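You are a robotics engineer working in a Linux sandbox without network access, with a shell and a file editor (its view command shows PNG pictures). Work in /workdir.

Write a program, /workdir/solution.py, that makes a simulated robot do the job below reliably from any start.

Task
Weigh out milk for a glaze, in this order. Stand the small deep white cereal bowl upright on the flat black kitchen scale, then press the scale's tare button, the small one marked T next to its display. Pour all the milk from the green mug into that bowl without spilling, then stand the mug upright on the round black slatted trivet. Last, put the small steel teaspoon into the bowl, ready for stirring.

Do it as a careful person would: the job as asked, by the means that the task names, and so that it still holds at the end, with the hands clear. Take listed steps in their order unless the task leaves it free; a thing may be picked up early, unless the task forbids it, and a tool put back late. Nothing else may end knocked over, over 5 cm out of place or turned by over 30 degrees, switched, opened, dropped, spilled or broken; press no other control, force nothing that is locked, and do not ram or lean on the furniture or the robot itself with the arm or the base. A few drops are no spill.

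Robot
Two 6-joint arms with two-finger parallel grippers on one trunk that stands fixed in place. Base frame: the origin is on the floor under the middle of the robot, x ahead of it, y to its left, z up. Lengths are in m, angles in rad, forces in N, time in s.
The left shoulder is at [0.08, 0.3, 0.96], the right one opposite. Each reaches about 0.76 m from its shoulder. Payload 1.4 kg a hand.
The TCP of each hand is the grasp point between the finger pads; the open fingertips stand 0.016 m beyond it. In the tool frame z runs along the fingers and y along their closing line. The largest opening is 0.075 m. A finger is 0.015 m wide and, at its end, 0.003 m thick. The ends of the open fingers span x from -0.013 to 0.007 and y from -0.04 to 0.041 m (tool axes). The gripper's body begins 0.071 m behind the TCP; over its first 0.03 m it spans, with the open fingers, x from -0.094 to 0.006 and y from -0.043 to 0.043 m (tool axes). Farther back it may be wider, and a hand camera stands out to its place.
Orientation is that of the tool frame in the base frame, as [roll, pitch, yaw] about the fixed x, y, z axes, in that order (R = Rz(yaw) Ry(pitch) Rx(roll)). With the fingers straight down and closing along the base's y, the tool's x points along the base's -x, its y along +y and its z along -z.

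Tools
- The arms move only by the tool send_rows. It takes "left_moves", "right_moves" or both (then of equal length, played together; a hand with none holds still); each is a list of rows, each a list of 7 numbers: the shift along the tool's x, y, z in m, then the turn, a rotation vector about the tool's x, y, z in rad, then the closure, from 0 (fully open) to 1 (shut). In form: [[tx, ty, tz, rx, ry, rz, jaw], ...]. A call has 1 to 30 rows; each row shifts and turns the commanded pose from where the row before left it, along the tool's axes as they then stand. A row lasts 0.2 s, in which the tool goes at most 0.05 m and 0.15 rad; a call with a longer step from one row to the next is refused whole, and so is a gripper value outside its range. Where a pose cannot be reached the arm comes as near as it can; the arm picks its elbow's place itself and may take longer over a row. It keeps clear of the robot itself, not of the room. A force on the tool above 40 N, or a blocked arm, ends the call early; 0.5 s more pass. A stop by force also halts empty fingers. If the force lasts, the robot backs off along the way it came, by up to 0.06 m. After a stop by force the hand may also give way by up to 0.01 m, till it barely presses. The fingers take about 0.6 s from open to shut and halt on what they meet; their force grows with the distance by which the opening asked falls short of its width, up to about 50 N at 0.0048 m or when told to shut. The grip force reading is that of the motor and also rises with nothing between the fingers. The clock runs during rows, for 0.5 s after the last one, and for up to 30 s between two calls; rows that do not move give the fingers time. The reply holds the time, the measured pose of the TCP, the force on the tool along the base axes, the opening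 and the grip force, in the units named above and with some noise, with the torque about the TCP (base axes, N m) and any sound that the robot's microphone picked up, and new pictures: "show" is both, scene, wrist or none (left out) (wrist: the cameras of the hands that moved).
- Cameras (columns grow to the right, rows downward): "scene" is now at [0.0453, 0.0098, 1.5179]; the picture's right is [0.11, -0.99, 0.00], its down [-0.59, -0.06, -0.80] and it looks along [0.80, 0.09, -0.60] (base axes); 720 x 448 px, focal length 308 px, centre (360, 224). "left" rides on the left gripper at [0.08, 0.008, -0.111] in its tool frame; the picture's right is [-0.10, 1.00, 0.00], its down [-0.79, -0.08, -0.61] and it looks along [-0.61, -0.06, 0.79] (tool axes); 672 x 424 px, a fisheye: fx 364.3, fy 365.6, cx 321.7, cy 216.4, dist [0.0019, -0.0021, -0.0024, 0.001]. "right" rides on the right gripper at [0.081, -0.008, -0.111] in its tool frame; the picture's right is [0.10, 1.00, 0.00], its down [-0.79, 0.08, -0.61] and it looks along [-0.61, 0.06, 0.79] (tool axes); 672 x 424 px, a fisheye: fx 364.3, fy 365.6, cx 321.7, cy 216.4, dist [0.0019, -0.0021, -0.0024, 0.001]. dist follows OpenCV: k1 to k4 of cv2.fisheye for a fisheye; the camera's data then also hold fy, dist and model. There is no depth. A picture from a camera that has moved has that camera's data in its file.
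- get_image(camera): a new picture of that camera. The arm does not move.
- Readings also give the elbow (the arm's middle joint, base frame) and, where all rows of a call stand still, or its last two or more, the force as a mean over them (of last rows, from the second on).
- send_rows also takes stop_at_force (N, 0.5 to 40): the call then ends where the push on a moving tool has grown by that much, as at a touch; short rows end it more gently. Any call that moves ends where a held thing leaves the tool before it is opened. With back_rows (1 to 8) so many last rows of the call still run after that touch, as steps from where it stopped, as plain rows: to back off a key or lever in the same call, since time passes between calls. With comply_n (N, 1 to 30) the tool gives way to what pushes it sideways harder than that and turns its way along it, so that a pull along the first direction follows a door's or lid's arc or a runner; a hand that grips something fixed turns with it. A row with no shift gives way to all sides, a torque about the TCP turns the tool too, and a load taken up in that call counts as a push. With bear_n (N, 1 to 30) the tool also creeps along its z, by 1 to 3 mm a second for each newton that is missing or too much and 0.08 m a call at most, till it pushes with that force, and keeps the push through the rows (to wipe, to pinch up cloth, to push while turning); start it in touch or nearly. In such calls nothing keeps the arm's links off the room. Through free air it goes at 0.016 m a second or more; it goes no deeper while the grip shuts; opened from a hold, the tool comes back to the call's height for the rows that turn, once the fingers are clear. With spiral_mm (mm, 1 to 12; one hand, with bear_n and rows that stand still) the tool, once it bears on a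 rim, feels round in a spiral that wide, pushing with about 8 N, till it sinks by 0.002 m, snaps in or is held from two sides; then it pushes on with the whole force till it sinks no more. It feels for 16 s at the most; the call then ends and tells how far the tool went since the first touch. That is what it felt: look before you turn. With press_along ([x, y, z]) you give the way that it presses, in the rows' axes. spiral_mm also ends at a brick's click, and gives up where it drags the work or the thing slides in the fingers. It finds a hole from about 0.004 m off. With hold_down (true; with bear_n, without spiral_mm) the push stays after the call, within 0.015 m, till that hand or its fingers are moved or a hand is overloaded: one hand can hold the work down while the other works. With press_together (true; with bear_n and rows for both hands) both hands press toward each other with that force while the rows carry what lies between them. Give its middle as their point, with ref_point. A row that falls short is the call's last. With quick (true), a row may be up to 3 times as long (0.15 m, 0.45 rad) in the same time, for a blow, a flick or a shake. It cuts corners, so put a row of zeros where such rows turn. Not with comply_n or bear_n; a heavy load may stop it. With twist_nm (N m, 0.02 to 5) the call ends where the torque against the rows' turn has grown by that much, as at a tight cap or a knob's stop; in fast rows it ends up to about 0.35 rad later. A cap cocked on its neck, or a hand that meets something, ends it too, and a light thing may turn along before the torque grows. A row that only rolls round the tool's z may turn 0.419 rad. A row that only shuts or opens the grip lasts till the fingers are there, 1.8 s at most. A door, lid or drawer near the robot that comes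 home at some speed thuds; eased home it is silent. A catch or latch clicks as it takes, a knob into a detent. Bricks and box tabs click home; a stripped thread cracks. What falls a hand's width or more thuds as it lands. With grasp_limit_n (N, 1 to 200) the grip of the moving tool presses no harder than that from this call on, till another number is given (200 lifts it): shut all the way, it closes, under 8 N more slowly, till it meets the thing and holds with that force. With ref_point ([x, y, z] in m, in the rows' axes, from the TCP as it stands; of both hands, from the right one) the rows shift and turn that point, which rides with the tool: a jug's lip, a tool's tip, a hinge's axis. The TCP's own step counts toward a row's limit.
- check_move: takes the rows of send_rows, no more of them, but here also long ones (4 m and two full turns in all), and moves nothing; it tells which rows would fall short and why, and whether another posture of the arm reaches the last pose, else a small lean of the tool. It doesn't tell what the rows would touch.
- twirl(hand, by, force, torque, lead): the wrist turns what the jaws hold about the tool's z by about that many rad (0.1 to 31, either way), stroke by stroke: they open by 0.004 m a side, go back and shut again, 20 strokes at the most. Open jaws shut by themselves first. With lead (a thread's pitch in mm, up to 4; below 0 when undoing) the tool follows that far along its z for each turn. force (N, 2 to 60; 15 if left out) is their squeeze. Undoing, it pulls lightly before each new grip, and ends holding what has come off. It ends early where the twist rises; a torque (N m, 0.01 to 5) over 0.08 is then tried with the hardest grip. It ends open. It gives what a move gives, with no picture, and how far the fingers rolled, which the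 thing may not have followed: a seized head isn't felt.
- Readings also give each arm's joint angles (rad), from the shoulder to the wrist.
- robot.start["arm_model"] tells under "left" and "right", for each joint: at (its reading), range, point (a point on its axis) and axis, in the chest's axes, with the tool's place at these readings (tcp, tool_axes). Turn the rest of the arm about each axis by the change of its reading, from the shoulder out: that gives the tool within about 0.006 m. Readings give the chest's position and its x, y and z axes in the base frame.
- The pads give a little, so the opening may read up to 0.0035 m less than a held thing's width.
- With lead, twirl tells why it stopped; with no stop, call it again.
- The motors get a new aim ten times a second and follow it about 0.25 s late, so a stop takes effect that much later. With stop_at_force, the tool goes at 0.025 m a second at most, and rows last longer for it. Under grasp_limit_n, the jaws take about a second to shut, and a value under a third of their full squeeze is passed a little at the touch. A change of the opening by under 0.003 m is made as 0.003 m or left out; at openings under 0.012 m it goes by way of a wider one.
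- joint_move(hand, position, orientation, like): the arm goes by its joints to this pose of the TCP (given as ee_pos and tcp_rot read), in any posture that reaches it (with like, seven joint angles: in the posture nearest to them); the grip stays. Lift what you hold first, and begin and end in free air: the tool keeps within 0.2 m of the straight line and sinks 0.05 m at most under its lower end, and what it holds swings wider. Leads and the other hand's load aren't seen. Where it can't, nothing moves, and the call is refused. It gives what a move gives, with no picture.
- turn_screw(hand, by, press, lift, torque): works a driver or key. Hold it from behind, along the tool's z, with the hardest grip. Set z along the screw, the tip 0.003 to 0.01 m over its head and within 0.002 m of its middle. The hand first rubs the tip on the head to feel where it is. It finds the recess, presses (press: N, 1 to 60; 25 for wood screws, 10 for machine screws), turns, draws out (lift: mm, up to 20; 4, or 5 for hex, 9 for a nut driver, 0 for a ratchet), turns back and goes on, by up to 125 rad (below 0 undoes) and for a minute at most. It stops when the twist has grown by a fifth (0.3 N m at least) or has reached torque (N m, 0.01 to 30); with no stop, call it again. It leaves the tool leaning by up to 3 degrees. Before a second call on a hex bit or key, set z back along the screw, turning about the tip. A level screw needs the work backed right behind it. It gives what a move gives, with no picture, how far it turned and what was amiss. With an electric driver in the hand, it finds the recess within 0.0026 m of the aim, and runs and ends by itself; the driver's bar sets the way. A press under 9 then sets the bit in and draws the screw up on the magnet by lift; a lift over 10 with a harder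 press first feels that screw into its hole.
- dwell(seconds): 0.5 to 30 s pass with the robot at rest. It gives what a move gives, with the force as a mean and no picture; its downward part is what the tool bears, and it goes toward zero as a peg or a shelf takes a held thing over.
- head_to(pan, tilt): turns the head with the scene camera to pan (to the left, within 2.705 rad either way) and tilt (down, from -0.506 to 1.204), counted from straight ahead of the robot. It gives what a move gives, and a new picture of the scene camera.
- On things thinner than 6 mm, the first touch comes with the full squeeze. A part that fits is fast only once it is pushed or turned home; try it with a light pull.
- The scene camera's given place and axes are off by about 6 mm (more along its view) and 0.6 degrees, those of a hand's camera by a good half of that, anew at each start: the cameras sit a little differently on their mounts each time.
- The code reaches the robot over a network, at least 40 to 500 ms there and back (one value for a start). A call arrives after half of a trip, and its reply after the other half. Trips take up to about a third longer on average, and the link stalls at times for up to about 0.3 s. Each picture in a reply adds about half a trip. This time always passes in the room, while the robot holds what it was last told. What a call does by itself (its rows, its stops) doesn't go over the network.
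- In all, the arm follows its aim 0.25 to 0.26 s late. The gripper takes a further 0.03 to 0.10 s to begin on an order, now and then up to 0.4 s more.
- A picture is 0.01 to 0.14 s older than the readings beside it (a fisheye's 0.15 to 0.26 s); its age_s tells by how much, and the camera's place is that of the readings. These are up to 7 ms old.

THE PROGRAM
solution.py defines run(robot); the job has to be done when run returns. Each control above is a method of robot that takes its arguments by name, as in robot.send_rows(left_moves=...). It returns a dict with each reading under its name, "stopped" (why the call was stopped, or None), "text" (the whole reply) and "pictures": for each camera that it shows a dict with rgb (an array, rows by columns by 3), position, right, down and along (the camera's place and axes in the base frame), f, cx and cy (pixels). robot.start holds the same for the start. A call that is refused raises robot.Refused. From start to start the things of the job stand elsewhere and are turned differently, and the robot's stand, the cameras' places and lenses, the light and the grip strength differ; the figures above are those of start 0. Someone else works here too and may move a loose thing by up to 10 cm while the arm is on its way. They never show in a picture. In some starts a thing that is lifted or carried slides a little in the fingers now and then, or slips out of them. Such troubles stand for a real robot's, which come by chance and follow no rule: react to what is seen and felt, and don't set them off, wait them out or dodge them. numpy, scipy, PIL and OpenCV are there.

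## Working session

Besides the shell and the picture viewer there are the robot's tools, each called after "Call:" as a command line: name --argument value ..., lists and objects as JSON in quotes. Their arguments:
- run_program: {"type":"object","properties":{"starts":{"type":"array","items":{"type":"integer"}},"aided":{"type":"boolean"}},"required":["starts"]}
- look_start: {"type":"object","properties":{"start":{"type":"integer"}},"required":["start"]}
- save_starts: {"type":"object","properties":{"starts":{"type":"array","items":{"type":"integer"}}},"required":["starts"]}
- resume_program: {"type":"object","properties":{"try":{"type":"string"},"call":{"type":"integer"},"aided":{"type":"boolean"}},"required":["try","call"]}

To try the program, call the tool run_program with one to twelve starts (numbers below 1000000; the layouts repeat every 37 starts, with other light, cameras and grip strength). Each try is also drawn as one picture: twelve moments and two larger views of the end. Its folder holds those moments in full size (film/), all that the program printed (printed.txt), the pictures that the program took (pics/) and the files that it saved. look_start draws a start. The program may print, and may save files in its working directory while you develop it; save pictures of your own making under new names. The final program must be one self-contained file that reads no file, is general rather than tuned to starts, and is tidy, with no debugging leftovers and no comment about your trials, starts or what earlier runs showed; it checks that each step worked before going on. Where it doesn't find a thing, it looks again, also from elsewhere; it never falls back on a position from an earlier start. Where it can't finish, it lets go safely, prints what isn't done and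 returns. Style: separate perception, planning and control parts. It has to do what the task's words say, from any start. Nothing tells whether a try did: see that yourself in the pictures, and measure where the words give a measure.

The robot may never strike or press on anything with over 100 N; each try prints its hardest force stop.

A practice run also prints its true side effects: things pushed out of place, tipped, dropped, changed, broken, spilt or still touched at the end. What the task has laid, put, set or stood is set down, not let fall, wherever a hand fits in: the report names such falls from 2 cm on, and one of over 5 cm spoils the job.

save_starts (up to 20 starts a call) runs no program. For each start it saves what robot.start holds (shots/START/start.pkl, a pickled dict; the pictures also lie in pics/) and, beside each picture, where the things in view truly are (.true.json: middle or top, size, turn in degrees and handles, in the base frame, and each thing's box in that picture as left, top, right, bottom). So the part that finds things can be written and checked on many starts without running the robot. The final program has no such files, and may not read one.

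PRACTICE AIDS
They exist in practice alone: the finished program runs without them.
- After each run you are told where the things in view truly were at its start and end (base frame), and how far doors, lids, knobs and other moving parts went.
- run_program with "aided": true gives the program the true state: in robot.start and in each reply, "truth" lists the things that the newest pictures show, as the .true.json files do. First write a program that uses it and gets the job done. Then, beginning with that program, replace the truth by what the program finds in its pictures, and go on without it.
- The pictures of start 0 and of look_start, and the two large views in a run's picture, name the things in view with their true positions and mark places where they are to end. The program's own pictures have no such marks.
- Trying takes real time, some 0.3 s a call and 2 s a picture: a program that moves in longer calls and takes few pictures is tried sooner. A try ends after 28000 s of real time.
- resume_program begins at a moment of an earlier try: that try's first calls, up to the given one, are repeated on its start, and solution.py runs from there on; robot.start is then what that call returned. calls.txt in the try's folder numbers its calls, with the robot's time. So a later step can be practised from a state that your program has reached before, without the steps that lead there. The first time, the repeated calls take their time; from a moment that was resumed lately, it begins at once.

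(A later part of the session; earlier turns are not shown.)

```bash
cd /workdir; sed -n 1,330p src/f_job.py
```

```text
# ======================================================================================
# The job
# ======================================================================================

class Job:
    """The steps of the job. Each starts from what is seen and held, so it can be begun afresh."""

    TRIES = 8
    WORKPLACE = (0.42, 0.92, -0.55, 0.65)
    HEAD_POSES = ((0.05, 0.78), (0.35, 0.66), (-0.25, 0.66))
    HELD_BETWEEN = {"bowl": (0.003, 0.018), "mug": (0.007, 0.02), "spoon": (0.0006, 0.011)}
    LONGEST_SLIDE = 0.024
    POURING_RATE = rad(25)
    ZERO_WIDTH = 0.535

    def __init__(self, robot):
        self.link = Link(robot)
        self.belief = Belief(self.link)
        self.left, self.right = self.arms = [Arm(side, self.link, self.belief) for side in SIDES]
        self.taken_from = {}

    # ---- looking

    def snap(self, source):
        self.link.call("get_image", camera=source)
        return self.belief.take(source)

    def outlooks(self):
        """Pictures of the table from one place after another."""
        for pan, tilt in self.HEAD_POSES:
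            self.link.call("head_to", pan=pan, tilt=tilt)
            yield self.belief.take("scene")
        self.link.call("head_to", pan=self.HEAD_POSES[0][0], tilt=self.HEAD_POSES[0][1])
        for arm in self.arms:
            if not self.belief.carried(arm.side):
                arm.travel(tool_at(arm.kinematics.base + [0.34, -0.12 * arm.kinematics.sign, 0.1], 0.0, rad(68)))
                yield self.snap(arm.side)
                arm.park()

    def survey(self, *needed):
        """Look over the table until the things that are needed have been seen. Whatever has been
        moved is searched for near its last place first."""
        belief, seen = self.belief, set(self.belief.carrier)
        for picture in self.outlooks():
            supports = belief.update(picture)
            for name in (*OUTLINED, "spoon"):
                if name in seen or (supports.get(name) or 0) >= belief.SUPPORTED:
                    seen.add(name)
                elif name in needed or supports.get(name) is not None:
                    near = [region_round(belief.thing(name).p, 0.14)] if belief.knows(name) else []
                    if any(belief.locate(picture, name, region) for region in near + [self.WORKPLACE]):
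                        seen.add(name)
            if seen.issuperset(needed):
                return
        raise Setback("cannot find the " + " and the ".join(sorted(set(needed) - seen)))

    def look(self, arm, *needed, fingers=False):
        """Correct the belief by a picture from the hand, and by one from the head if it holds something.
        A thing that is needed and has been moved is searched for; if it has gone far, plans are void."""
        belief, load = self.belief, self.belief.carried(arm.side)
        if load:
            self.check_hold(arm)
        pictures = [self.snap(arm.side)]
        if fingers:
            belief.fit_fingers(pictures[0])
        supports = [belief.update(pictures[0])]
        if load and needed:
            pictures.append(self.snap("scene"))
            supports.append(belief.update(pictures[1]))
        for name in needed:
            shown, place = [support[name] for support in supports if support[name] is not None], belief.thing(name).p
            if shown and max(shown) < belief.SUPPORTED:
                found = any(belief.locate(picture, name, region_round(place, 0.12)) for picture in pictures)
                if not found or norm(belief.thing(name).p - place) > 0.025:
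                    raise Setback(f"the {name} is not where it was")
        return pictures[0]

    def view(self, arm, name, pitch, swing=0, roll=0, point=(0, 0, 0)):
        """Look at a point of a thing from close by (angles in degrees)."""
        arm.travel(arm.plan.viewpoint(self.belief.thing(name) @ point, rad(pitch), rad(swing), rad(roll)))
        return self.look(arm, name, fingers=True)

    def scale_shows_zero(self, arm):
        """Read the display with a free hand's camera, and take that hand away again."""
        for pitch, swing, roll in ((68, 0, 0), (50, -15, 60), (50, 15, -60)):
            width = display_width(self.belief, self.view(arm, "scale", pitch, swing, roll, DISPLAY_AT))
            if width is not None:
                arm.park()
                return width < self.ZERO_WIDTH
        raise Setback("cannot read the scale's display")

    def spoon_lies_in_bowl(self):
        arm = self.left
        shows = any(steel_in_bowl(self.belief, self.view(arm, "bowl", *outlook, point=(0, 0, 0.05))) > 0.008
                    for outlook in ((50, -20, 70), (50, 20, -70)))
        arm.park()
        return shows

    def find_handle(self, arm):
        """Look at the mug from several sides until it is plain where its handle points."""
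        votes = 0
        for count, outlook in enumerate(((45, 30, -75), (45, -30, 75), (55, 0, 0), (35, 50, -75), (35, -50, 75))):
            votes = votes + handle_votes(self.belief, self.view(arm, "mug", *outlook, point=(0, 0, 0.04)))
            if count and handle_yaw(votes) is not None:
                return self.belief.turn_to("mug", handle_yaw(votes))
        raise Setback("cannot see the mug's handle")

    def stands_on(self, name, base, within):
        pose = self.belief.thing(name)
        offset = pose.p - self.belief.thing(base).p
        return name in self.belief.resting() and pose.tilt < rad(8) and norm(offset[:2]) < within and offset[2] > 0.01

    # ---- handling

    def holds(self, arm):
        load = self.belief.carried(arm.side)
        return load is not None and self.HELD_BETWEEN[load][0] < arm.opening < self.HELD_BETWEEN[load][1]

    def holds_well(self, arm):
        return self.holds(arm) and self.belief.slide(self.belief.carried(arm.side)) < self.LONGEST_SLIDE

    def check_hold(self, arm):
        if not self.holds(arm):
            raise Setback(f"the {self.belief.carried(arm.side)} is not in the fingers")

    def reach_for(self, arm, name, grasp, opening):
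        """Bring the fingers round a thing, by a grasp that is given in the thing's frame, and half shut them."""
        def goal(share):
            return stood_off(self.belief.thing(name) @ grasp, share)

        arm.open(opening)
        arm.travel(goal(1.0))
        arm.settle(goal(1.0), 0.005)
        self.look(arm, name)
        arm.line(goal(0.22), speed=0.04)
        arm.settle(goal(0.22))
        self.look(arm, name)
        arm.line(goal(0.0), speed=0.015)
        arm.settle(goal(0.0), 0.0015)
        for share in (0.67, 0.45):
            arm.grip(share * opening)

    def lift(self, arm, name, weight):
        """Shut the fingers on a thing and raise it a little."""
        self.taken_from[name] = pose = self.belief.thing(name)
        arm.grip(0.0)
        self.belief.put(name, pose, arm.side)
        self.check_hold(arm)
        arm.expect_load(pose.p + 0.04 * UP)
        raised = arm.plan.pulled_in(arm.aimed.shifted(0.035 * UP), LOADED_SLACK if weight else 0.005)
        arm.line(raised, speed=0.025, weight=weight)
        self.check_hold(arm)

    def set_down(self, arm, name, spot, *base):
        """Stand the held thing on a spot, which is given as a function of the belief."""
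        self.look(arm, *base)
        arm.carry(plan_set_down(arm.plan, name, spot()).shifted(0.02 * UP))
        self.look(arm, *base)
        goal = plan_set_down(arm.plan, name, spot())
        arm.line(goal.shifted(0.008 * UP), speed=0.03)
        arm.line(goal.shifted(-0.003 * UP), speed=0.015)
        self.let_go(arm)
        self.withdraw(arm)

    def put_back(self, arm):
        load = self.belief.carried(arm.side)
        self.set_down(arm, load, lambda: self.taken_from[load].p)

    def let_go(self, arm):
        """Hand the load over to what lies under it, and open the fingers."""
        load = self.belief.carried(arm.side)
        if load:
            pose = self.belief.thing(load)
            self.belief.put(load, upright(np.r_[pose.p[:2], self.belief.height_under(pose.p)], pose.yaw))
        if arm.weight:
            arm.bear(0.0)
        arm.grip(arm.opened)

    def withdraw(self, arm):
        arm.line(stood_off(arm.aimed), speed=0.03)
        arm.park()
        arm.open(FULL_OPENING)

    def turn_mug(self, arm):
        """Pinch the mug's wall and turn it on the table, with most of its weight taken off."""
        pinch, goal = plan_mug_turn(arm.plan)
        self.reach_for(arm, "mug", pinch, MUG_OPENING)
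        mug, hand = self.belief.thing("mug"), arm.aimed
        arm.grip(0.0, force=35)
        if arm.opening > 0.002:
            arm.expect_load(mug.p + 0.04 * UP)
            arm.bear(2.3)
            arm.follow(lambda share: mug.toward(goal, share) @ mug.inverse() @ hand, 0.035, 0.28)
        self.belief.put("mug", goal if arm.opening > 0.002 else mug)
        self.let_go(arm)
        arm.line(stood_off(arm.aimed), speed=0.03)

    def take_mug(self):
        """Take the mug by its handle, after turning it as often as that asks."""
        arm = self.right
        for _ in range(7):
            self.find_handle(arm)
            mug = self.belief.thing("mug")
            grasp = plan_handle_grasp(arm.plan, mug)
            if grasp:
                self.reach_for(arm, "mug", grasp, MUG_OPENING)
                if self.belief.locate(self.snap(arm.side), "mug", region_round(mug.p, 0.05)):
                    self.belief.turn_to("mug", azimuth(arm.pose.p - self.belief.thing("mug").p))
                return self.lift(arm, "mug", 3.7)
            self.turn_mug(arm)
        raise Setback("the mug's handle does not come round")

    # ---- the steps

    def stand_bowl(self):
        arm = self.left
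        if not self.holds(arm):
            self.survey(*OUTLINED, "spoon")
            if self.stands_on("bowl", "scale", 0.045):
                return
            self.view(arm, "scale", 60)
            self.view(arm, "bowl", 65, -15, -50)
            self.reach_for(arm, "bowl", plan_bowl_grasp(arm.plan, bowl_spot(self.belief)), BOWL_OPENING)
            self.lift(arm, "bowl", 3.0)
        self.set_down(arm, "bowl", lambda: bowl_spot(self.belief), "scale")
        self.survey("bowl", "scale")
        if not self.stands_on("bowl", "scale", 0.045):
            raise Setback("the bowl does not stand on the scale")

    def press_tare(self):
        side, press = plan_press([arm.plan for arm in self.arms])
        arm = self.arms[SIDES.index(side)]

        def above(height):
            return (self.belief.thing("scale") @ press).shifted(height * UP)

        self.view(arm, "scale", 55, 0, -60, DISPLAY_AT)
        arm.open(0.0)
        arm.travel(stood_off(above(0.01), 0.7))
        self.look(arm, "scale")
        arm.line(above(0.012), speed=0.03)
        arm.settle(above(0.012))
        self.look(arm, "scale")
        arm.settle(above(0.01))
        self.link.sounds.clear()
        arm.line(above(-0.003), speed=0.02)
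        arm.expect_load(arm.aimed @ FINGERTIP)
        for force in (1.5, 3.0, 4.5):
            if not any("click" in sound for sound in self.link.sounds):
                arm.bear(-force)
        arm.line(stood_off(above(0.003)), speed=0.03, weight=0.0)
        if not self.scale_shows_zero(arm):
            raise Setback("the scale does not show zero")
        arm.open(FULL_OPENING)

    def pour_milk(self):
        arm = self.right
        if self.holds(arm) and not self.holds_well(arm):
            self.put_back(arm)
        if not self.holds(arm):
            self.survey("bowl", "mug")
            self.take_mug()

        def check_grasp(*needed):
            self.look(arm, *needed)
            if not self.holds_well(arm):
                raise Setback("the mug has slid too far in the fingers")

        def tip(start, end, turn_rate, poured=0.0):
            arm.follow(lambda share: pour.pose(start + share * (end - start)), 0.15 * turn_rate + 0.01, turn_rate,
                       weight=arm.weigh() - poured)

        check_grasp("bowl")
        pour = Pour(arm.plan, self.belief.in_hand("mug"))
        arm.carry(pour.pose(0.0))
        check_grasp("bowl")
        for start, end in ((0.0, Pour.READY / 2), (Pour.READY / 2, Pour.READY)):
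            tip(start, end, 0.25)
            check_grasp("bowl")
        # A slow trickle would run down the outside of the mug, so the milk goes out in one sweep.
        tip(Pour.READY, Pour.TOP, self.POURING_RATE, poured=0.6)
        self.link.call("dwell", seconds=3.0)
        self.look(arm)
        emptied = self.belief.thing("mug").tilt > rad(105)
        tip(Pour.TOP, 0.0, 0.5)
        arm.carry(plan_set_down(arm.plan, "mug", self.taken_from["mug"].p).shifted(0.025 * UP))
        if self.scale_shows_zero(self.left) or not emptied:
            raise Setback("the milk has not all gone into the bowl")

    def stand_mug(self):
        arm = self.right
        if not self.holds(arm):
            self.survey("mug", "trivet")
            if self.stands_on("mug", "trivet", 0.04):
                return
            self.take_mug()
        self.set_down(arm, "mug", lambda: self.belief.thing("trivet") @ (TRIVET_H * UP), "trivet")
        self.survey("mug", "trivet")
        if not self.stands_on("mug", "trivet", 0.04):
            raise Setback("the mug does not stand on the trivet")

    def take_spoon(self):
        """Take the spoon by its neck, which arches clear of the table."""
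        arm, belief = self.left, self.belief
        self.survey("spoon", "bowl")
        arm.travel(belief.thing("spoon") @ plan_spoon_grasp(arm.plan).shifted([0.04, 0, 0.045]))
        if not belief.locate(self.look(arm, fingers=True), "spoon", region_round(belief.thing("spoon").p, 0.075)):
            raise Setback("the spoon is not where it was")
        grasp = belief.thing("spoon") @ plan_spoon_grasp(arm.plan)
        arm.open(SPOON_OPENING)
        for height, speed in ((0.022, 0.05), (0.01, 0.015), (0.002, 0.015)):
            arm.line(grasp.shifted(height * UP), speed)
            arm.settle(grasp.shifted(height * UP))
        self.lift(arm, "spoon", 0.0)

    def lay_spoon(self):
        arm = self.left
        if not self.holds(arm):
            if "spoon" in self.taken_from and self.spoon_lies_in_bowl():
                return
            self.take_spoon()
        rest = plan_spoon_rest(arm.plan)

        def above(height):
            return (self.belief.thing("bowl") @ rest).shifted(height * UP)

        arm.travel(above(0.075), speed=0.1)
        self.look(arm, "bowl")
```

```bash
cd /workdir; sed -n 330,410p src/f_job.py; sed -n 60,125p src/d_plan.py
```

```text
        self.look(arm, "bowl")
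        arm.line(above(0.028), speed=0.04)
        arm.settle(above(0.028), 0.003)
        self.look(arm, "bowl")
        arm.line(above(0.0), speed=0.02)
        arm.open(SPOON_RELEASE)
        self.belief.forget("spoon")
        arm.line(arm.aimed.shifted(-0.04 * arm.aimed.R[:, 2]), speed=0.02)
        if not self.spoon_lies_in_bowl():
            raise Setback("the spoon does not lie in the bowl")

    # ---- going through with it

    def recover(self):
        """Raise full hands a little, take empty ones out of the way, and see how things now stand."""
        halted, self.link.halted = self.link.halted, False
        for arm in self.arms:
            if self.belief.carried(arm.side) and arm.weight and not self.holds(arm):
                arm.lose_load()
            if halted:
                arm.catch_up()
        for arm in self.arms:
            if self.holds(arm) and halted:
                arm.line(arm.aimed.shifted(0.025 * UP), speed=0.03)
                arm.anchor()
            elif not self.holds(arm) and not arm.parked:
                self.let_go(arm)
                self.withdraw(arm)
        self.survey()

    def attempt(self, step):
        """Try a step until it has worked; returns whether it has."""
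        for count in range(self.TRIES):
            try:
                if count:
                    self.recover()
                step()
                return True
            except Setback as setback:
                print(f"Setback: {setback}.")
        return False

    def put_all_back(self):
        for arm in filter(self.holds, self.arms):
            self.put_back(arm)

    def put_all_down(self):
        """Lower whatever is still held onto what lies under it, and take the hands away."""
        for arm in filter(self.holds, self.arms):
            load = self.belief.carried(arm.side)
            gap = self.belief.gaps(thing_spheres(load, self.belief.thing(load))[:, :3]).min()
            arm.line(arm.aimed.shifted(-max(gap, 0.0) * UP), speed=0.02)
            self.let_go(arm)
        self.recover()

    def begin(self):
        for arm in self.arms:
            arm.park()

    def do(self):
        steps = [("move the arms out of view", self.begin),
                 ("stand the bowl on the scale", self.stand_bowl),
                 ("press tare", self.press_tare),
                 ("pour the milk into the bowl", self.pour_milk),
                 ("stand the mug on the trivet", self.stand_mug),
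                 ("put the teaspoon into the bowl", self.lay_spoon)]
        while steps and self.attempt(steps[0][1]):
            steps.pop(0)
        if steps:
            self.attempt(self.recover)
            self.attempt(self.put_all_back)
            self.attempt(self.put_all_down)
            print("Not done: " + "; ".join(name for name, _ in steps) + ".")


def run(robot):
    Job(robot).do()
    def forearm_room(self, pose):
        """How far the wrist end of the forearm stays above the table and the flat things on it."""
        return self.kinematics.chain(self.joints(pose)[0])[0][2, 2] - TABLE_Z - 0.07

    def pulled_in(self, pose, slack=0.005):
        """The pose, drawn level toward the shoulder and tipped up as far as the arm's length and its wrist ask."""
        for _ in range(5):
            q, spare = self.joints(pose)
            missing, overbent = max(slack - spare, 0), max(q[3] - self.kinematics.limits[3, 1] + 0.04, 0)
            if missing < 1e-4 and overbent < 1e-3:
                break
            out = heading(self.kinematics.bearing(pose @ self.kinematics.wrist))
            pose = pose.turned(0.35 * overbent * np.cross(out, UP), pose.p).shifted(-missing * out)
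        return pose

    def clearance(self, pose, spheres, ignore=()):
        return float(np.min(self.belief.gaps(pose @ spheres[:, :3], ignore) - spheres[:, 3]))

    def route(self, start, goal, opening, level=False):
        """Poses by way of which the hand and its load get to the goal clear of everything: along
        straight lines where the load has to stay level, else by the joints."""
        spheres, load = hand_spheres(opening), self.belief.carried(self.side)
        if load:
            spheres = np.vstack([spheres, thing_spheres(load, self.belief.in_hand(load))])
        wanted, climb, slack = (0.025, 0.2, LOADED_SLACK) if level else (0.03, 0.1, 0.005)
        ends = [(pose.p, self.clearance(pose, spheres) - 0.003) for pose in (start, goal)]

        def spare(a, b):
            qa, qb = self.joints(a)[0], self.joints(b)[0]
            poses = [a.toward(b, s) if level else self.pose_at(qa + s * (qb - qa)) for s in np.linspace(0, 1, 14)[1:]]
            return min(self.clearance(pose, spheres) - min(wanted, *(gap + climb * norm(pose.p - p) for p, gap in ends))
                       for pose in poses)

        best = (-np.inf, None)
        lifts = (0.0, 0.02, 0.045, 0.07, 0.11) if level else (0.0, 0.04, 0.08, 0.13)
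        for first, last in sorted(product(lifts, lifts), key=sum):
            stops = [pose.shifted(lift * UP) for pose, lift in ((start, first), (goal, last)) if lift]
            stops = [self.pulled_in(pose, slack) for pose in stops + [goal]]
            best = max(best, (min(map(spare, [start] + stops, stops)), stops), key=lambda route: route[0])
            if best[0] >= 0:
                break
        return best[1]

    def parking(self):
        sign = self.kinematics.sign
        return tool_at(self.kinematics.base + [0.24, 0.1 * sign, 0.1], 0.3 * sign, rad(62))

    def viewpoint(self, target, pitch, swing=0.0, roll=0.0):
        """A free pose near the one asked for, from which the hand's camera looks at the target."""
        bearing, spheres = self.kinematics.bearing(target), hand_spheres(FULL_OPENING)
        choices = product(rad([0, 20]), (1.0, 0.6, 0.0), np.arange(0.14, 0.3, 0.02), rad([0, 8, 16]))
        poses = (tool_at(target, bearing + share * swing, pitch - lower - more, roll, point=(0, 0, distance))
                 for more, share, distance, lower in choices)
        return first_fitting(poses, lambda pose: min(self.margin(pose), self.clearance(pose, spheres) - 0.025),
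                             0.015, "look from close by")


def first_fitting(candidates, margin_of, wanted, what):
    """The first candidate with the margin that is wanted, else the one with the widest margin."""
    best = (0.0, None)
    for candidate in candidates:
        best = max(best, (margin_of(candidate), candidate), key=lambda pair: pair[0])
        if best[0] >= wanted:
            break
    if best[1] is None:
        raise Setback(f"there is no way to {what}")
```

```bash
cd /workdir; cat src/b_see.py
```

```text
# ======================================================================================
# Perception
# ======================================================================================

class Camera:
    """A pinhole or fisheye camera; the pose's axes are right, down and along."""

    def __init__(self, data, pose=None):
        self.data = data
        if pose is None:
            u, _, vt = np.linalg.svd(np.column_stack([data["right"], data["down"], data["along"]]))
            pose = Pose(data["position"], u @ vt)
        self.pose = pose
        self.focal = np.array([data["f"], data.get("fy", data["f"])])
        self.fisheye = data.get("model") == "fisheye"
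        self.centre = np.array([data["cx"], data["cy"]]) - (0.0 if self.fisheye else 0.5)

    def at(self, pose):
        return Camera(self.data, pose)

    def project(self, points):
        v = (points - self.pose.p) @ self.pose.R
        if not self.fisheye:
            return v[..., :2] / np.maximum(v[..., 2:], 0.02) * self.focal + self.centre
        r = np.maximum(np.hypot(v[..., 0], v[..., 1]), 1e-9)
        angle = np.arctan2(r, v[..., 2])
        bent = angle * np.polyval([*self.data["dist"][::-1], 1.0], np.minimum(angle, 1.3) ** 2)
        return v[..., :2] * (bent / r)[..., None] * self.focal + self.centre

    def pixels_per_metre(self, points):
        return self.focal[0] / np.linalg.norm(points - self.pose.p, axis=-1)


def sample(image, pixels, border=cv2.BORDER_REPLICATE):
    grid = np.ascontiguousarray(pixels, np.float32).reshape(-1, pixels.shape[-2], 2)
    values = cv2.remap(image, grid, None, cv2.INTER_LINEAR, borderMode=border)
    return values.reshape(pixels.shape[:-1] + image.shape[2:])


class Picture:
    """A picture, with maps in which each kind of thing stands out from the wooden top."""

    def __init__(self, data, source):
        self.source = source
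        self.camera = self.nominal = Camera(data)
        self.rgb = cv2.GaussianBlur(data["rgb"].astype(np.float32), (0, 0), 0.8)
        red, green, blue = cv2.split(np.log(self.rgb + 12))
        self.maps = {"grey": blue - 1.15 * red, "dark": -0.6 * red, "white": 1.5 * blue - red,
                     "green": 2 * green - 2.3 * red, "bright": 0.6 * green, "steel": blue - 1.65 * red,
                     "glaze": np.minimum(green - red + 0.1, green - blue - 0.2)}
        self.free = np.ones(red.shape, np.float32)

    def hide(self, hulls):
        """Leave out of account what lies within these point sets (in pixels)."""
        covered = np.zeros(self.free.shape, np.uint8)
        for pixels in hulls:
            cv2.fillConvexPoly(covered, cv2.convexHull(np.clip(pixels, -3000, 3000).astype(np.int32)), 1)
        self.free = 1.0 - cv2.dilate(covered, np.ones((7, 7), np.uint8)).astype(np.float32)

    def sees(self, pixels):
        return sample(self.free, pixels, cv2.BORDER_CONSTANT) > 0.99

    def values(self, kind, points):
        """A map's values at points in the base frame, and whether they are in view."""
        pixels = self.camera.project(points)
        return sample(self.maps[kind], pixels), self.sees(pixels)

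    def contrast(self, kind, pixels, normals, gap):
        """How much more of this kind the inside of each outline point shows than the outside."""
        inner, outer = pixels - gap * normals, pixels + gap * normals
        step = sample(self.maps[kind], inner) - sample(self.maps[kind], outer)
        return np.clip(step, -0.6, 0.6) * (self.sees(inner) & self.sees(outer))

    def edges(self, kind, pixels, normals, reach):
        """Along each normal, the distance to the best edge within `reach` pixels, and whether there is one."""
        offsets = np.arange(-reach - 4, reach + 4.01, 0.5)
        line = pixels[:, None] + normals[:, None] * offsets[:, None]
        values, seen = sample(self.maps[kind], line), self.sees(line)
        steps = (values[:, 4:-12] - values[:, 12:-4]) * (seen[:, 4:-12] & seen[:, 12:-4])
        offsets = offsets[8:-8]
        best = np.argmax(steps * (1 - 0.3 * (offsets / reach) ** 2), axis=1)
        rows = np.arange(len(pixels))
        colours = sample(self.rgb, line)[rows[:, None], best[:, None] + np.arange(2, 15)]
        span = colours[:, 0] - colours[:, -1]
        mix = np.einsum("nkc,nc->nk", colours - colours[:, -1:], span) / (np.sum(span ** 2, 1)[:, None] + 1e-6)
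        return offsets[best] + 0.5 * (np.clip(mix, 0, 1).sum(1) - 6.5), steps[rows, best] > 0.15


class Outline:
    """A closed curve on a thing, the kind of map that is high inside it, and how far the visible
    edge lies outside it (for the middle line of a round bar)."""

    def __init__(self, points, kind, swell=0.0, used=None):
        self.points, self.kind, self.swell = points, kind, swell
        self.used = np.ones(len(points), bool) if used is None else used

    def seen(self, camera, points):
        """Pixels and outward normals, given the curve's points in the base frame."""
        pixels = camera.project(points)
        along = np.roll(pixels, -1, axis=-2) - np.roll(pixels, 1, axis=-2)
        normals = along[..., ::-1] * [1, -1] / (np.linalg.norm(along, axis=-1, keepdims=True) + 1e-9)
        outward = np.sum(normals * (pixels - pixels.mean(-2, keepdims=True)), axis=(-1, -2), keepdims=True)
        normals = normals * np.sign(outward)
        return pixels + normals * self.swell * camera.pixels_per_metre(points)[..., None], normals


def outlines(name, eye):
    """The outlines of a thing in its own frame, as they show from `eye` (in that frame).
    Level outlines are left out where they are seen too nearly edge on."""
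    if name == "mug":
        facing = azimuth(eye)
        half = np.arccos(MUG_R / max(norm(eye[:2]), 1.05 * MUG_R))
        foot = arc(MUG_R - 0.003, 0.002, facing - half, facing + half, 21)
        wall = arc(MUG_R, 0.008, facing - half, facing + half, 2)
        rim = arc(MUG_R + 0.0003, MUG_H, facing + half, facing - half, 21)
        return [Outline(spread(np.vstack([foot, wall[1:], rim, wall[:1]]), 72), "green")]
    if name == "bowl":
        rim = Outline(circle(BOWL_R - 0.002, BOWL_H - 0.0005, 64), "white", 0.002)
        return [rim] if eye[2] - BOWL_H > 0.14 * norm(eye[:2]) else []
    if eye[2] - SCALE_H < 0.25 * norm(eye[:2]):
        return []
    if name == "trivet":
        return [Outline(circle(TRIVET_R - 0.004, TRIVET_H - 0.0035, 64), "grey", 0.004)]
    plate = rounded_rectangle(SCALE_W - 0.002, SCALE_D - 0.002, 0.019, SCALE_H - 0.001)
    display = rounded_rectangle(DISPLAY_W, DISPLAY_D, 0.0005, 0.0) + DISPLAY_AT
    return [Outline(spread(plate, 80), "grey", 0.001), Outline(spread(display, 28), "bright")]


def finger_outlines(opening):
    """The fingers as their own camera sees them, in tool axes."""
    loop = spread(FINGER_EDGE, 44) + [0, opening / 2, 0]
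    return [Outline(loop * [1, sign, 1], "dark", used=loop[:, 2] > -0.042) for sign in (1, -1)]


def placed(points, places, yaws):
    """Copies of a set of points, one for each upright pose."""
    c, s = np.cos(yaws)[:, None], np.sin(yaws)[:, None]
    x, y, z = points.T
    return places[:, None] + np.stack([c * x - s * y, s * x + c * y, z + 0 * c], axis=-1)


def table_grid(region, step):
    """Points on the table within a region (x from, x to, y from, y to), as rows and columns."""
    xs, ys = np.arange(region[0], region[1], step), np.arange(region[2], region[3], step)
    return np.stack(np.meshgrid(xs, ys, [TABLE_Z], indexing="ij"), axis=-1)[:, :, 0]


def region_round(p, reach):
    return p[0] - reach, p[0] + reach, p[1] - reach, p[1] + reach


class Belief:
    """A Kalman filter over where the things are and how far the cameras and hands lie from where
    they are read. Every picture corrects all of it, by the edges of the things in view."""

    RESTING = np.array([1e-4, 1e-4, 1e-4, 0.02, 0.02, 2e-4])
    LEANING = np.array([0.2, 0.2, 1e-4, 0.02, 0.02, 0.005])
    HELD = np.array([0.1, 0.1, 0.1, 0.005, 0.005, 0.005])
    DRIFT = np.array([0.004] * 3 + [0.0013] * 3)
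    SUPPORTED = 0.5

    def __init__(self, link):
        self.link = link
        self.kinematics = {side: Kinematics(link.reply, side) for side in SIDES}
        spreads = {"scene": [0.011] * 3 + [0.007] * 3}
        for side in SIDES:
            spreads[side] = [0.022] * 6 + [0.04] * 3 + [0.015] * 3 + [0.003] * 3
            spreads[side + " drift"] = self.DRIFT
            spreads[side + " camera"] = [0.007] * 3 + [0.004] * 3
        spreads.update({name: self.RESTING for name in (*OUTLINED, "spoon")})
        ends = np.cumsum([len(s) for s in spreads.values()])
        self.block = {name: slice(end - len(s), end) for (name, s), end in zip(spreads.items(), ends)}
        self.mean = np.zeros(ends[-1])
        self.cov = np.diag(np.concatenate(list(spreads.values())) ** 2)
        self.anchor, self.carrier, self.last_joints = {}, {}, {}

    # ---- the hands

    def drift_kept(self, side, q):
        """The share of the hand's unexplained error at the last picture that still holds at q."""
        last = self.last_joints.get(side)
        return 0.0 if last is None else np.exp(-norm(q - last) ** 2 / 0.6)

    def hand_errors(self, side, q, R):
        """The matrix that takes the state to the twist from a hand's reading to its true pose:
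        offsets of the joints, their flex, offsets of the tool, and a drift."""
        J = self.kinematics[side].jacobian(q)
        matrix = np.zeros((6, len(self.mean)))
        matrix[:, self.block[side]] = np.hstack([J, -J[:, 1:4] * J[5, 1:4], np.kron(np.eye(2), R)])
        matrix[:, self.block[side + " drift"]] = np.eye(6) * self.drift_kept(side, q)
        return matrix

    def present_errors(self, side):
        return self.hand_errors(side, read_joints(self.link.reply, side), read_pose(self.link.reply, side).R)

    def hand(self, side):
        return read_pose(self.link.reply, side).twisted(self.present_errors(side) @ self.mean)

    def camera(self, picture):
        """The true camera of a picture, and how its twist depends on the state: by way of
        its mount, and by way of the hand that carries it."""
        side, pose = picture.source, picture.nominal.pose
        by_mount, by_hand = np.zeros((2, 6, len(self.mean)))
        by_mount[:, self.block["scene" if side == "scene" else side + " camera"]] = np.kron(np.eye(2), pose.R)
        pose = pose.twisted(by_mount @ self.mean)
        if side != "scene":
            read = read_pose(self.link.reply, side)
            pose = self.hand(side) @ read.inverse() @ pose
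            by_hand = self.present_errors(side)
            by_hand[3:] += np.cross(by_hand[:3].T, pose.p - read.p).T
        return picture.nominal.at(pose), by_mount, by_hand

    # ---- the things

    def knows(self, name):
        return name in self.anchor

    def resting(self):
        return [name for name in self.anchor if name not in self.carrier]

    def carried(self, side):
        return next((name for name, carrier in self.carrier.items() if carrier == side), None)

    def in_hand(self, name):
        """A held thing's pose in tool axes."""
        return Pose(np.zeros(3)).twisted(self.mean[self.block[name]]) @ self.anchor[name]

    def slide(self, name):
        """How far the middle of a held thing has moved in the fingers since they shut on it."""
        middle = 0.04 * UP
        return norm(self.in_hand(name) @ middle - self.anchor[name] @ middle)

    def thing(self, name):
        if name in self.carrier:
            return self.hand(self.carrier[name]) @ self.in_hand(name)
        return self.anchor[name].twisted(self.mean[self.block[name]])

    def thing_errors(self, name):
        """How a thing's twist depends on the state, and the point about which it turns."""
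        if name not in self.carrier:
            return np.eye(len(self.mean))[self.block[name]], self.thing(name).p
        hand, matrix = self.hand(self.carrier[name]), self.present_errors(self.carrier[name])
        matrix[:, self.block[name]] = np.kron(np.eye(2), hand.R)
        return matrix, hand.p

    def put(self, name, pose, carrier=None):
        """Start a thing's estimate afresh: standing, leaning or in a hand."""
        block = self.block[name]
        spreads = self.LEANING if pose.tilt > 0.01 else self.RESTING + [0, 0, 0.2 * (name == "scale"), 0, 0, 0]
        self.forget(name)
        if carrier:
            self.carrier[name], pose, spreads = carrier, self.hand(carrier).inverse() @ pose, self.HELD
        self.anchor[name] = pose
        self.mean[block] = self.cov[block, :] = self.cov[:, block] = 0
        self.cov[block, block] = np.diag(spreads ** 2)

    def forget(self, name):
        self.anchor.pop(name, None)
        self.carrier.pop(name, None)

    def turn_to(self, name, yaw):
        self.anchor[name] = self.anchor[name] @ upright(np.zeros(3), yaw - self.thing(name).yaw)

    def height_under(self, p):
        """The height of what a thing at p would stand on."""
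        for name, height in (("scale", SCALE_H), ("trivet", TRIVET_H)):
            if self.knows(name) and distance_to(name, self.thing(name), np.r_[p[:2], TABLE_Z + height / 2]) < 0:
                return TABLE_Z + height
        return TABLE_Z

    def gaps(self, points, ignore=()):
        """How far points lie from the table and from the things on it."""
        gaps = np.ones(points.shape[:-1]) if "table" in ignore else points[..., 2] - TABLE_Z
        for name in self.resting():
            for part in {name, "handle" if name == "mug" else name} - set(ignore):
                gaps = np.minimum(gaps, distance_to(part, self.thing(name), points))
        return gaps

    def unhidden(self, points, eye, names, behind=0.0):
        """Whether the line of sight to each point, drawn on behind it, misses these things."""
        toward = (eye - points) / np.linalg.norm(eye - points, axis=-1, keepdims=True)
        rays = points[..., None, :] + np.arange(-behind, 0.2, 0.006)[:, None] * toward[..., None, :]
        clear = np.ones(points.shape[:-1], bool)
        for name in filter(self.knows, names):
            clear &= distance_to(name, self.thing(name), rays).min(-1) > 0.003
        return clear

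    # ---- taking in a picture

    def take(self, source):
        """The newest picture of a camera, with the robot's own parts masked."""
        picture = Picture(self.link.reply["pictures"][source], source)
        for side in SIDES:
            q, block = read_joints(self.link.reply, side), self.block[side + " drift"]
            kept = self.drift_kept(side, q)
            self.mean[block] *= kept
            self.cov[block, :] *= kept
            self.cov[:, block] *= kept
            self.cov[block, block] += np.diag((1.02 - kept ** 2) * self.DRIFT ** 2)
            self.last_joints[side] = q
        self.mask_robot(picture)
        return picture

    def mask_robot(self, picture):
        picture.camera = camera = self.camera(picture)[0]
        ball = np.vstack([np.eye(3), -np.eye(3)])
        finger = np.vstack([spread(FINGER_EDGE, 40), [[0.004, 0.027, -0.054], [0.004, 0.026, -0.07]]])
        body = np.array(list(product((-0.094, 0.006), (-0.06, 0.06), (-0.066, -0.085))))
        parts = []
        for side in SIDES if picture.source == "scene" else [picture.source]:
            hand, shift = self.hand(side), [0, self.link.reply[side + "_opening"] / 2, 0]
            parts += [hand @ ((finger + shift) * [1, sign, 1]) for sign in (1, -1)] + [hand @ body]
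            if picture.source == "scene":
                joints = self.kinematics[side].chain(read_joints(self.link.reply, side))[0]
                joints = np.vstack([joints, hand @ [[-0.044, 0, -0.1], [0.085, 0, -0.115]]])
                parts += [np.vstack([a + r * ball, b + r * ball])
                          for a, b, r in zip(joints, joints[1:], (0.06, 0.06, 0.055, 0.045, 0.022))]
        picture.hide([camera.project(part) for part in parts])

    def curves(self, picture, name):
        """A thing's outlines, or the fingers', each with its points in the base frame."""
        if name == "fingers":
            hand = self.hand(picture.source)
            return [(o, hand @ o.points) for o in finger_outlines(self.link.reply[picture.source + "_opening"])]
        pose = self.thing(name)
        return [(o, pose @ o.points) for o in outlines(name, pose.inverse() @ picture.camera.pose.p)]

    def measure(self, picture, name, reach):
        """Edge misfits (in standard deviations) with their gradients, and the number of points in view."""
        camera, by_mount, by_hand = self.camera(picture)
        picture.camera = camera
        misfits, gradients, in_view = [np.zeros(0)], [np.zeros((0, len(self.mean)))], 0
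        for outline, points in self.curves(picture, name):
            pixels, normals = outline.seen(camera, points)
            offsets, found = picture.edges(outline.kind, pixels, normals, reach)
            visible = outline.used & picture.sees(pixels - 3 * normals) & picture.sees(pixels + 3 * normals)
            visible &= self.unhidden(points, camera.pose.p, {"bowl", "mug"} - {name})
            in_view += visible.sum()
            keep = found & visible
            if not keep.any():
                continue
            points, normals = points[keep], normals[keep]
            moves = camera.project(points + 1e-5 * np.eye(3)[:, None]) - camera.project(points)
            g = np.einsum("knc,nc->nk", moves, normals) / 1e-5
            rows = -np.hstack([np.cross(points - camera.pose.p, g), g])
            if name == "fingers":
                rows, model_error = rows @ by_mount, 0.0002
            else:
                by_thing, pivot = self.thing_errors(name)
                rows = rows @ (by_mount + by_hand) + np.hstack([np.cross(points - pivot, g), g]) @ by_thing
                model_error = 0.0006
            deviation = np.hypot(0.5, model_error * camera.pixels_per_metre(points))
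            misfits.append(offsets[keep] / deviation)
            gradients.append(rows / deviation[:, None])
        return np.concatenate(misfits), np.vstack(gradients), in_view

    def support(self, picture, name):
        """The share of a thing's visible outline that lies on edges, or None if too little is in view."""
        misfits, _, in_view = self.measure(picture, name, 3)
        return np.sum(np.abs(misfits) < 2) / in_view if in_view >= 20 else None

    def align(self, picture, names, by, block):
        """Turn the camera, by way of one block of the state, until the outlines lie near their edges."""
        camera, variances = picture.camera, np.diag(by @ self.cov @ by.T)
        steps = np.arange(0, min(2.5 * np.sqrt(variances[:3].sum() / 3 + variances[3:].sum() / 0.06), 0.14), 0.01)
        steps = np.r_[-steps[:0:-1], steps]
        turns = np.array(sorted(product(steps, steps, [0.0]), key=norm)) @ camera.pose.R.T
        scores = np.zeros(len(turns))
        for name in names:
            for outline, points in self.curves(picture, name):
                pixels, normals = outline.seen(camera, points)
                moved = camera.project(points - np.cross(turns[:, None], points - camera.pose.p))
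                scores += picture.contrast(outline.kind, pixels + moved - camera.project(points), normals, 4) @ outline.used
        self.mean[block] += np.linalg.lstsq(by[:, block], np.r_[turns[np.argmax(scores)], 0, 0, 0], rcond=None)[0]

    def fit(self, picture, names, reaches=(10, 6, 3, 3), align=None):
        """One filter update from the edges of these things. Those that do not lie where they were
        believed to are left out; returns the support of each."""
        prior, information = self.mean.copy(), np.linalg.inv(self.cov)
        supports, names = {}, list(names)
        while names:
            if align:
                self.align(picture, names, *align)
            for reach in reaches:
                parts = [self.measure(picture, name, reach) for name in names]
                misfit, H = np.concatenate([p[0] for p in parts]), np.vstack([p[1] for p in parts])
                step = np.zeros(len(prior))
                for width in (reach, reach / 2, reach / 3):
                    weight = 0.2 / (1 + ((misfit - H @ step) / width) ** 2)
                    normal = information + H.T @ (H * weight[:, None])
                    step = np.linalg.solve(normal, H.T @ (weight * misfit) - information @ (self.mean - prior))
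                self.mean += step
            supports.update({name: self.support(picture, name) for name in names})
            worst = min(names, key=lambda name: -1 if supports[name] is None else supports[name])
            if (supports[worst] or 0) >= self.SUPPORTED:
                self.cov = np.linalg.inv(normal)
                self.cov = (self.cov + self.cov.T) / 2
                break
            names = [name for name in names if name != worst and supports[name] is not None]
            self.mean = prior.copy()
            picture.camera = self.camera(picture)[0]
        picture.camera = self.camera(picture)[0]
        return supports

    def fit_fingers(self, picture):
        """Learn how a hand's camera sits on its mount from the fingers in its picture."""
        picture.hide([])
        self.fit(picture, ["fingers"], align=(self.camera(picture)[1], self.block[picture.source + " camera"]))
        self.mask_robot(picture)

    def likeliest_slide(self, picture, name):
        """The twist in the plane of the finger pads by which a held thing's outlines show best."""
        hand, camera = self.hand(self.carrier[name]), picture.camera
        shifts = np.arange(-0.021, 0.022, 0.007)
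        slides = [np.array([0, pivot, 0, x, 0, z]) for pivot, x, z in product(rad(range(-48, 49, 8)), shifts, shifts)]

        def score(slide):
            pose = hand @ Pose(np.zeros(3)).twisted(self.mean[self.block[name]] + slide) @ self.anchor[name]
            return sum(picture.contrast(outline.kind, *outline.seen(camera, pose @ outline.points), gap).mean()
                       for outline, gap in product(outlines(name, pose.inverse() @ camera.pose.p), (8, 18)))

        return max(slides, key=score)

    def track(self, picture, name):
        """Fit a held thing where it was held, and if it shows badly there, also where it may have slid to."""
        self.cov[self.block[name], self.block[name]] += np.diag(self.HELD ** 2)
        mean, cov, outcomes = self.mean.copy(), self.cov.copy(), []
        for slid in (False, True):
            self.mean, self.cov = mean.copy(), cov.copy()
            if slid:
                self.mean[self.block[name]] += self.likeliest_slide(picture, name)
            support = self.fit(picture, [name], (30, 18, 10, 6, 3, 3))[name]
            if not slid or (support or 0) > max(outcomes[0][0], self.SUPPORTED) + 0.1:
                outcomes.append((support, self.mean, self.cov))
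            if support is None or support > 0.85:
                break
        support, self.mean, self.cov = outcomes[-1]
        picture.camera = self.camera(picture)[0]
        return support

    def update(self, picture):
        """Take in all things that a picture shows; returns the support of each. Of held things,
        only the mug shows well enough to be followed in the fingers."""
        held = ["mug"] if "mug" in self.carrier else []
        resting = [name for name in OUTLINED if name in self.resting()]
        if picture.source == "scene":
            return self.fit(picture, held + resting)
        supports = {name: self.track(picture, name) for name in held if self.carrier[name] == picture.source}
        by_hand = self.camera(picture)[2], self.block[picture.source + " drift"]
        return {**supports, **self.fit(picture, resting, (14, 10, 6, 3, 3), align=by_hand)}

    # ---- finding a thing anew

    def search(self, picture, name, region):
        """The poses on the table, within a region, at which a thing's outlines show best."""
        camera, step = picture.camera, 0.012 if name == "scale" else 0.008
        places = table_grid(region, step).reshape(-1, 3)
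        eyes = camera.pose.p - places
        gap = max(2.0, 0.7 * step * camera.pixels_per_metre(places.mean(0)))
        if name == "scale":
            yaws = np.outer(np.arange(0, 2 * np.pi, rad(10)), np.ones(len(places)))
        else:
            yaws = np.arctan2(eyes[:, 1], eyes[:, 0])[None]
        scores = np.zeros(yaws.shape)
        for outline in outlines(name, np.array([norm(eyes.mean(0)[:2]), 0, eyes[0, 2]])):
            kind = "dark" if name == "trivet" else outline.kind
            for score, yaw in zip(scores, yaws):
                points = placed(outline.points[::2], places, yaw)
                score += picture.contrast(kind, *outline.seen(camera, points), gap).sum(1)
        best, poses = scores.max(0), []
        for _ in range(3):
            k = np.argmax(best)
            poses.append(upright(places[k], yaws[np.argmax(scores[:, k]), k]))
            best = np.where(np.linalg.norm(places - places[k], axis=1) < 0.04, -np.inf, best)
        return poses

    def stances(self, name, pose, eye):
        """The ways in which a thing may stand that shows at this pose on the table. A bowl or a mug
        may also stand on a flat thing, or lean on its edge."""
        if name not in ("bowl", "mug"):
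            return [pose]
        rise = (eye - pose.p) / (eye - pose.p)[2]
        pose = upright(pose.p, self.thing(name).yaw) if self.knows(name) else pose
        raised = pose.shifted(SCALE_H * rise)
        uphill = sum(step * (self.height_under(pose.p + step) > TABLE_Z) for step in circle(0.07, 0, 24))
        leaning = [pose.turned(lean * np.cross(unit(uphill), UP), pose.p + 0.06 * UP).shifted(0.006 * rise)
                   for lean in rad([12, 25]) if norm(uphill) > 0.01]
        return [raised if self.height_under(raised.p) > TABLE_Z else pose, *leaning]

    def locate(self, picture, name, region):
        """Find a thing anew within a region. Nothing changes if it does not show there."""
        if name == "spoon":
            pose = find_spoon(self, picture, region)
            if pose:
                self.put(name, pose)
            return pose is not None
        before = best = self.mean, self.cov, self.anchor
        least = self.SUPPORTED + 0.1
        for place in self.search(picture, name, region):
            for pose in self.stances(name, place, picture.camera.pose.p):
                self.mean, self.cov, self.anchor = (part.copy() for part in before)
                self.put(name, pose)
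                support = (self.fit(picture, [name])[name] or 0) - 0.15 * (pose.tilt > 0.01)
                if support >= least:
                    least, best = support, (self.mean, self.cov, self.anchor)
            self.mean, self.cov, self.anchor = best
            picture.camera = self.camera(picture)[0]
            if best is not before:
                return True
        return False
```

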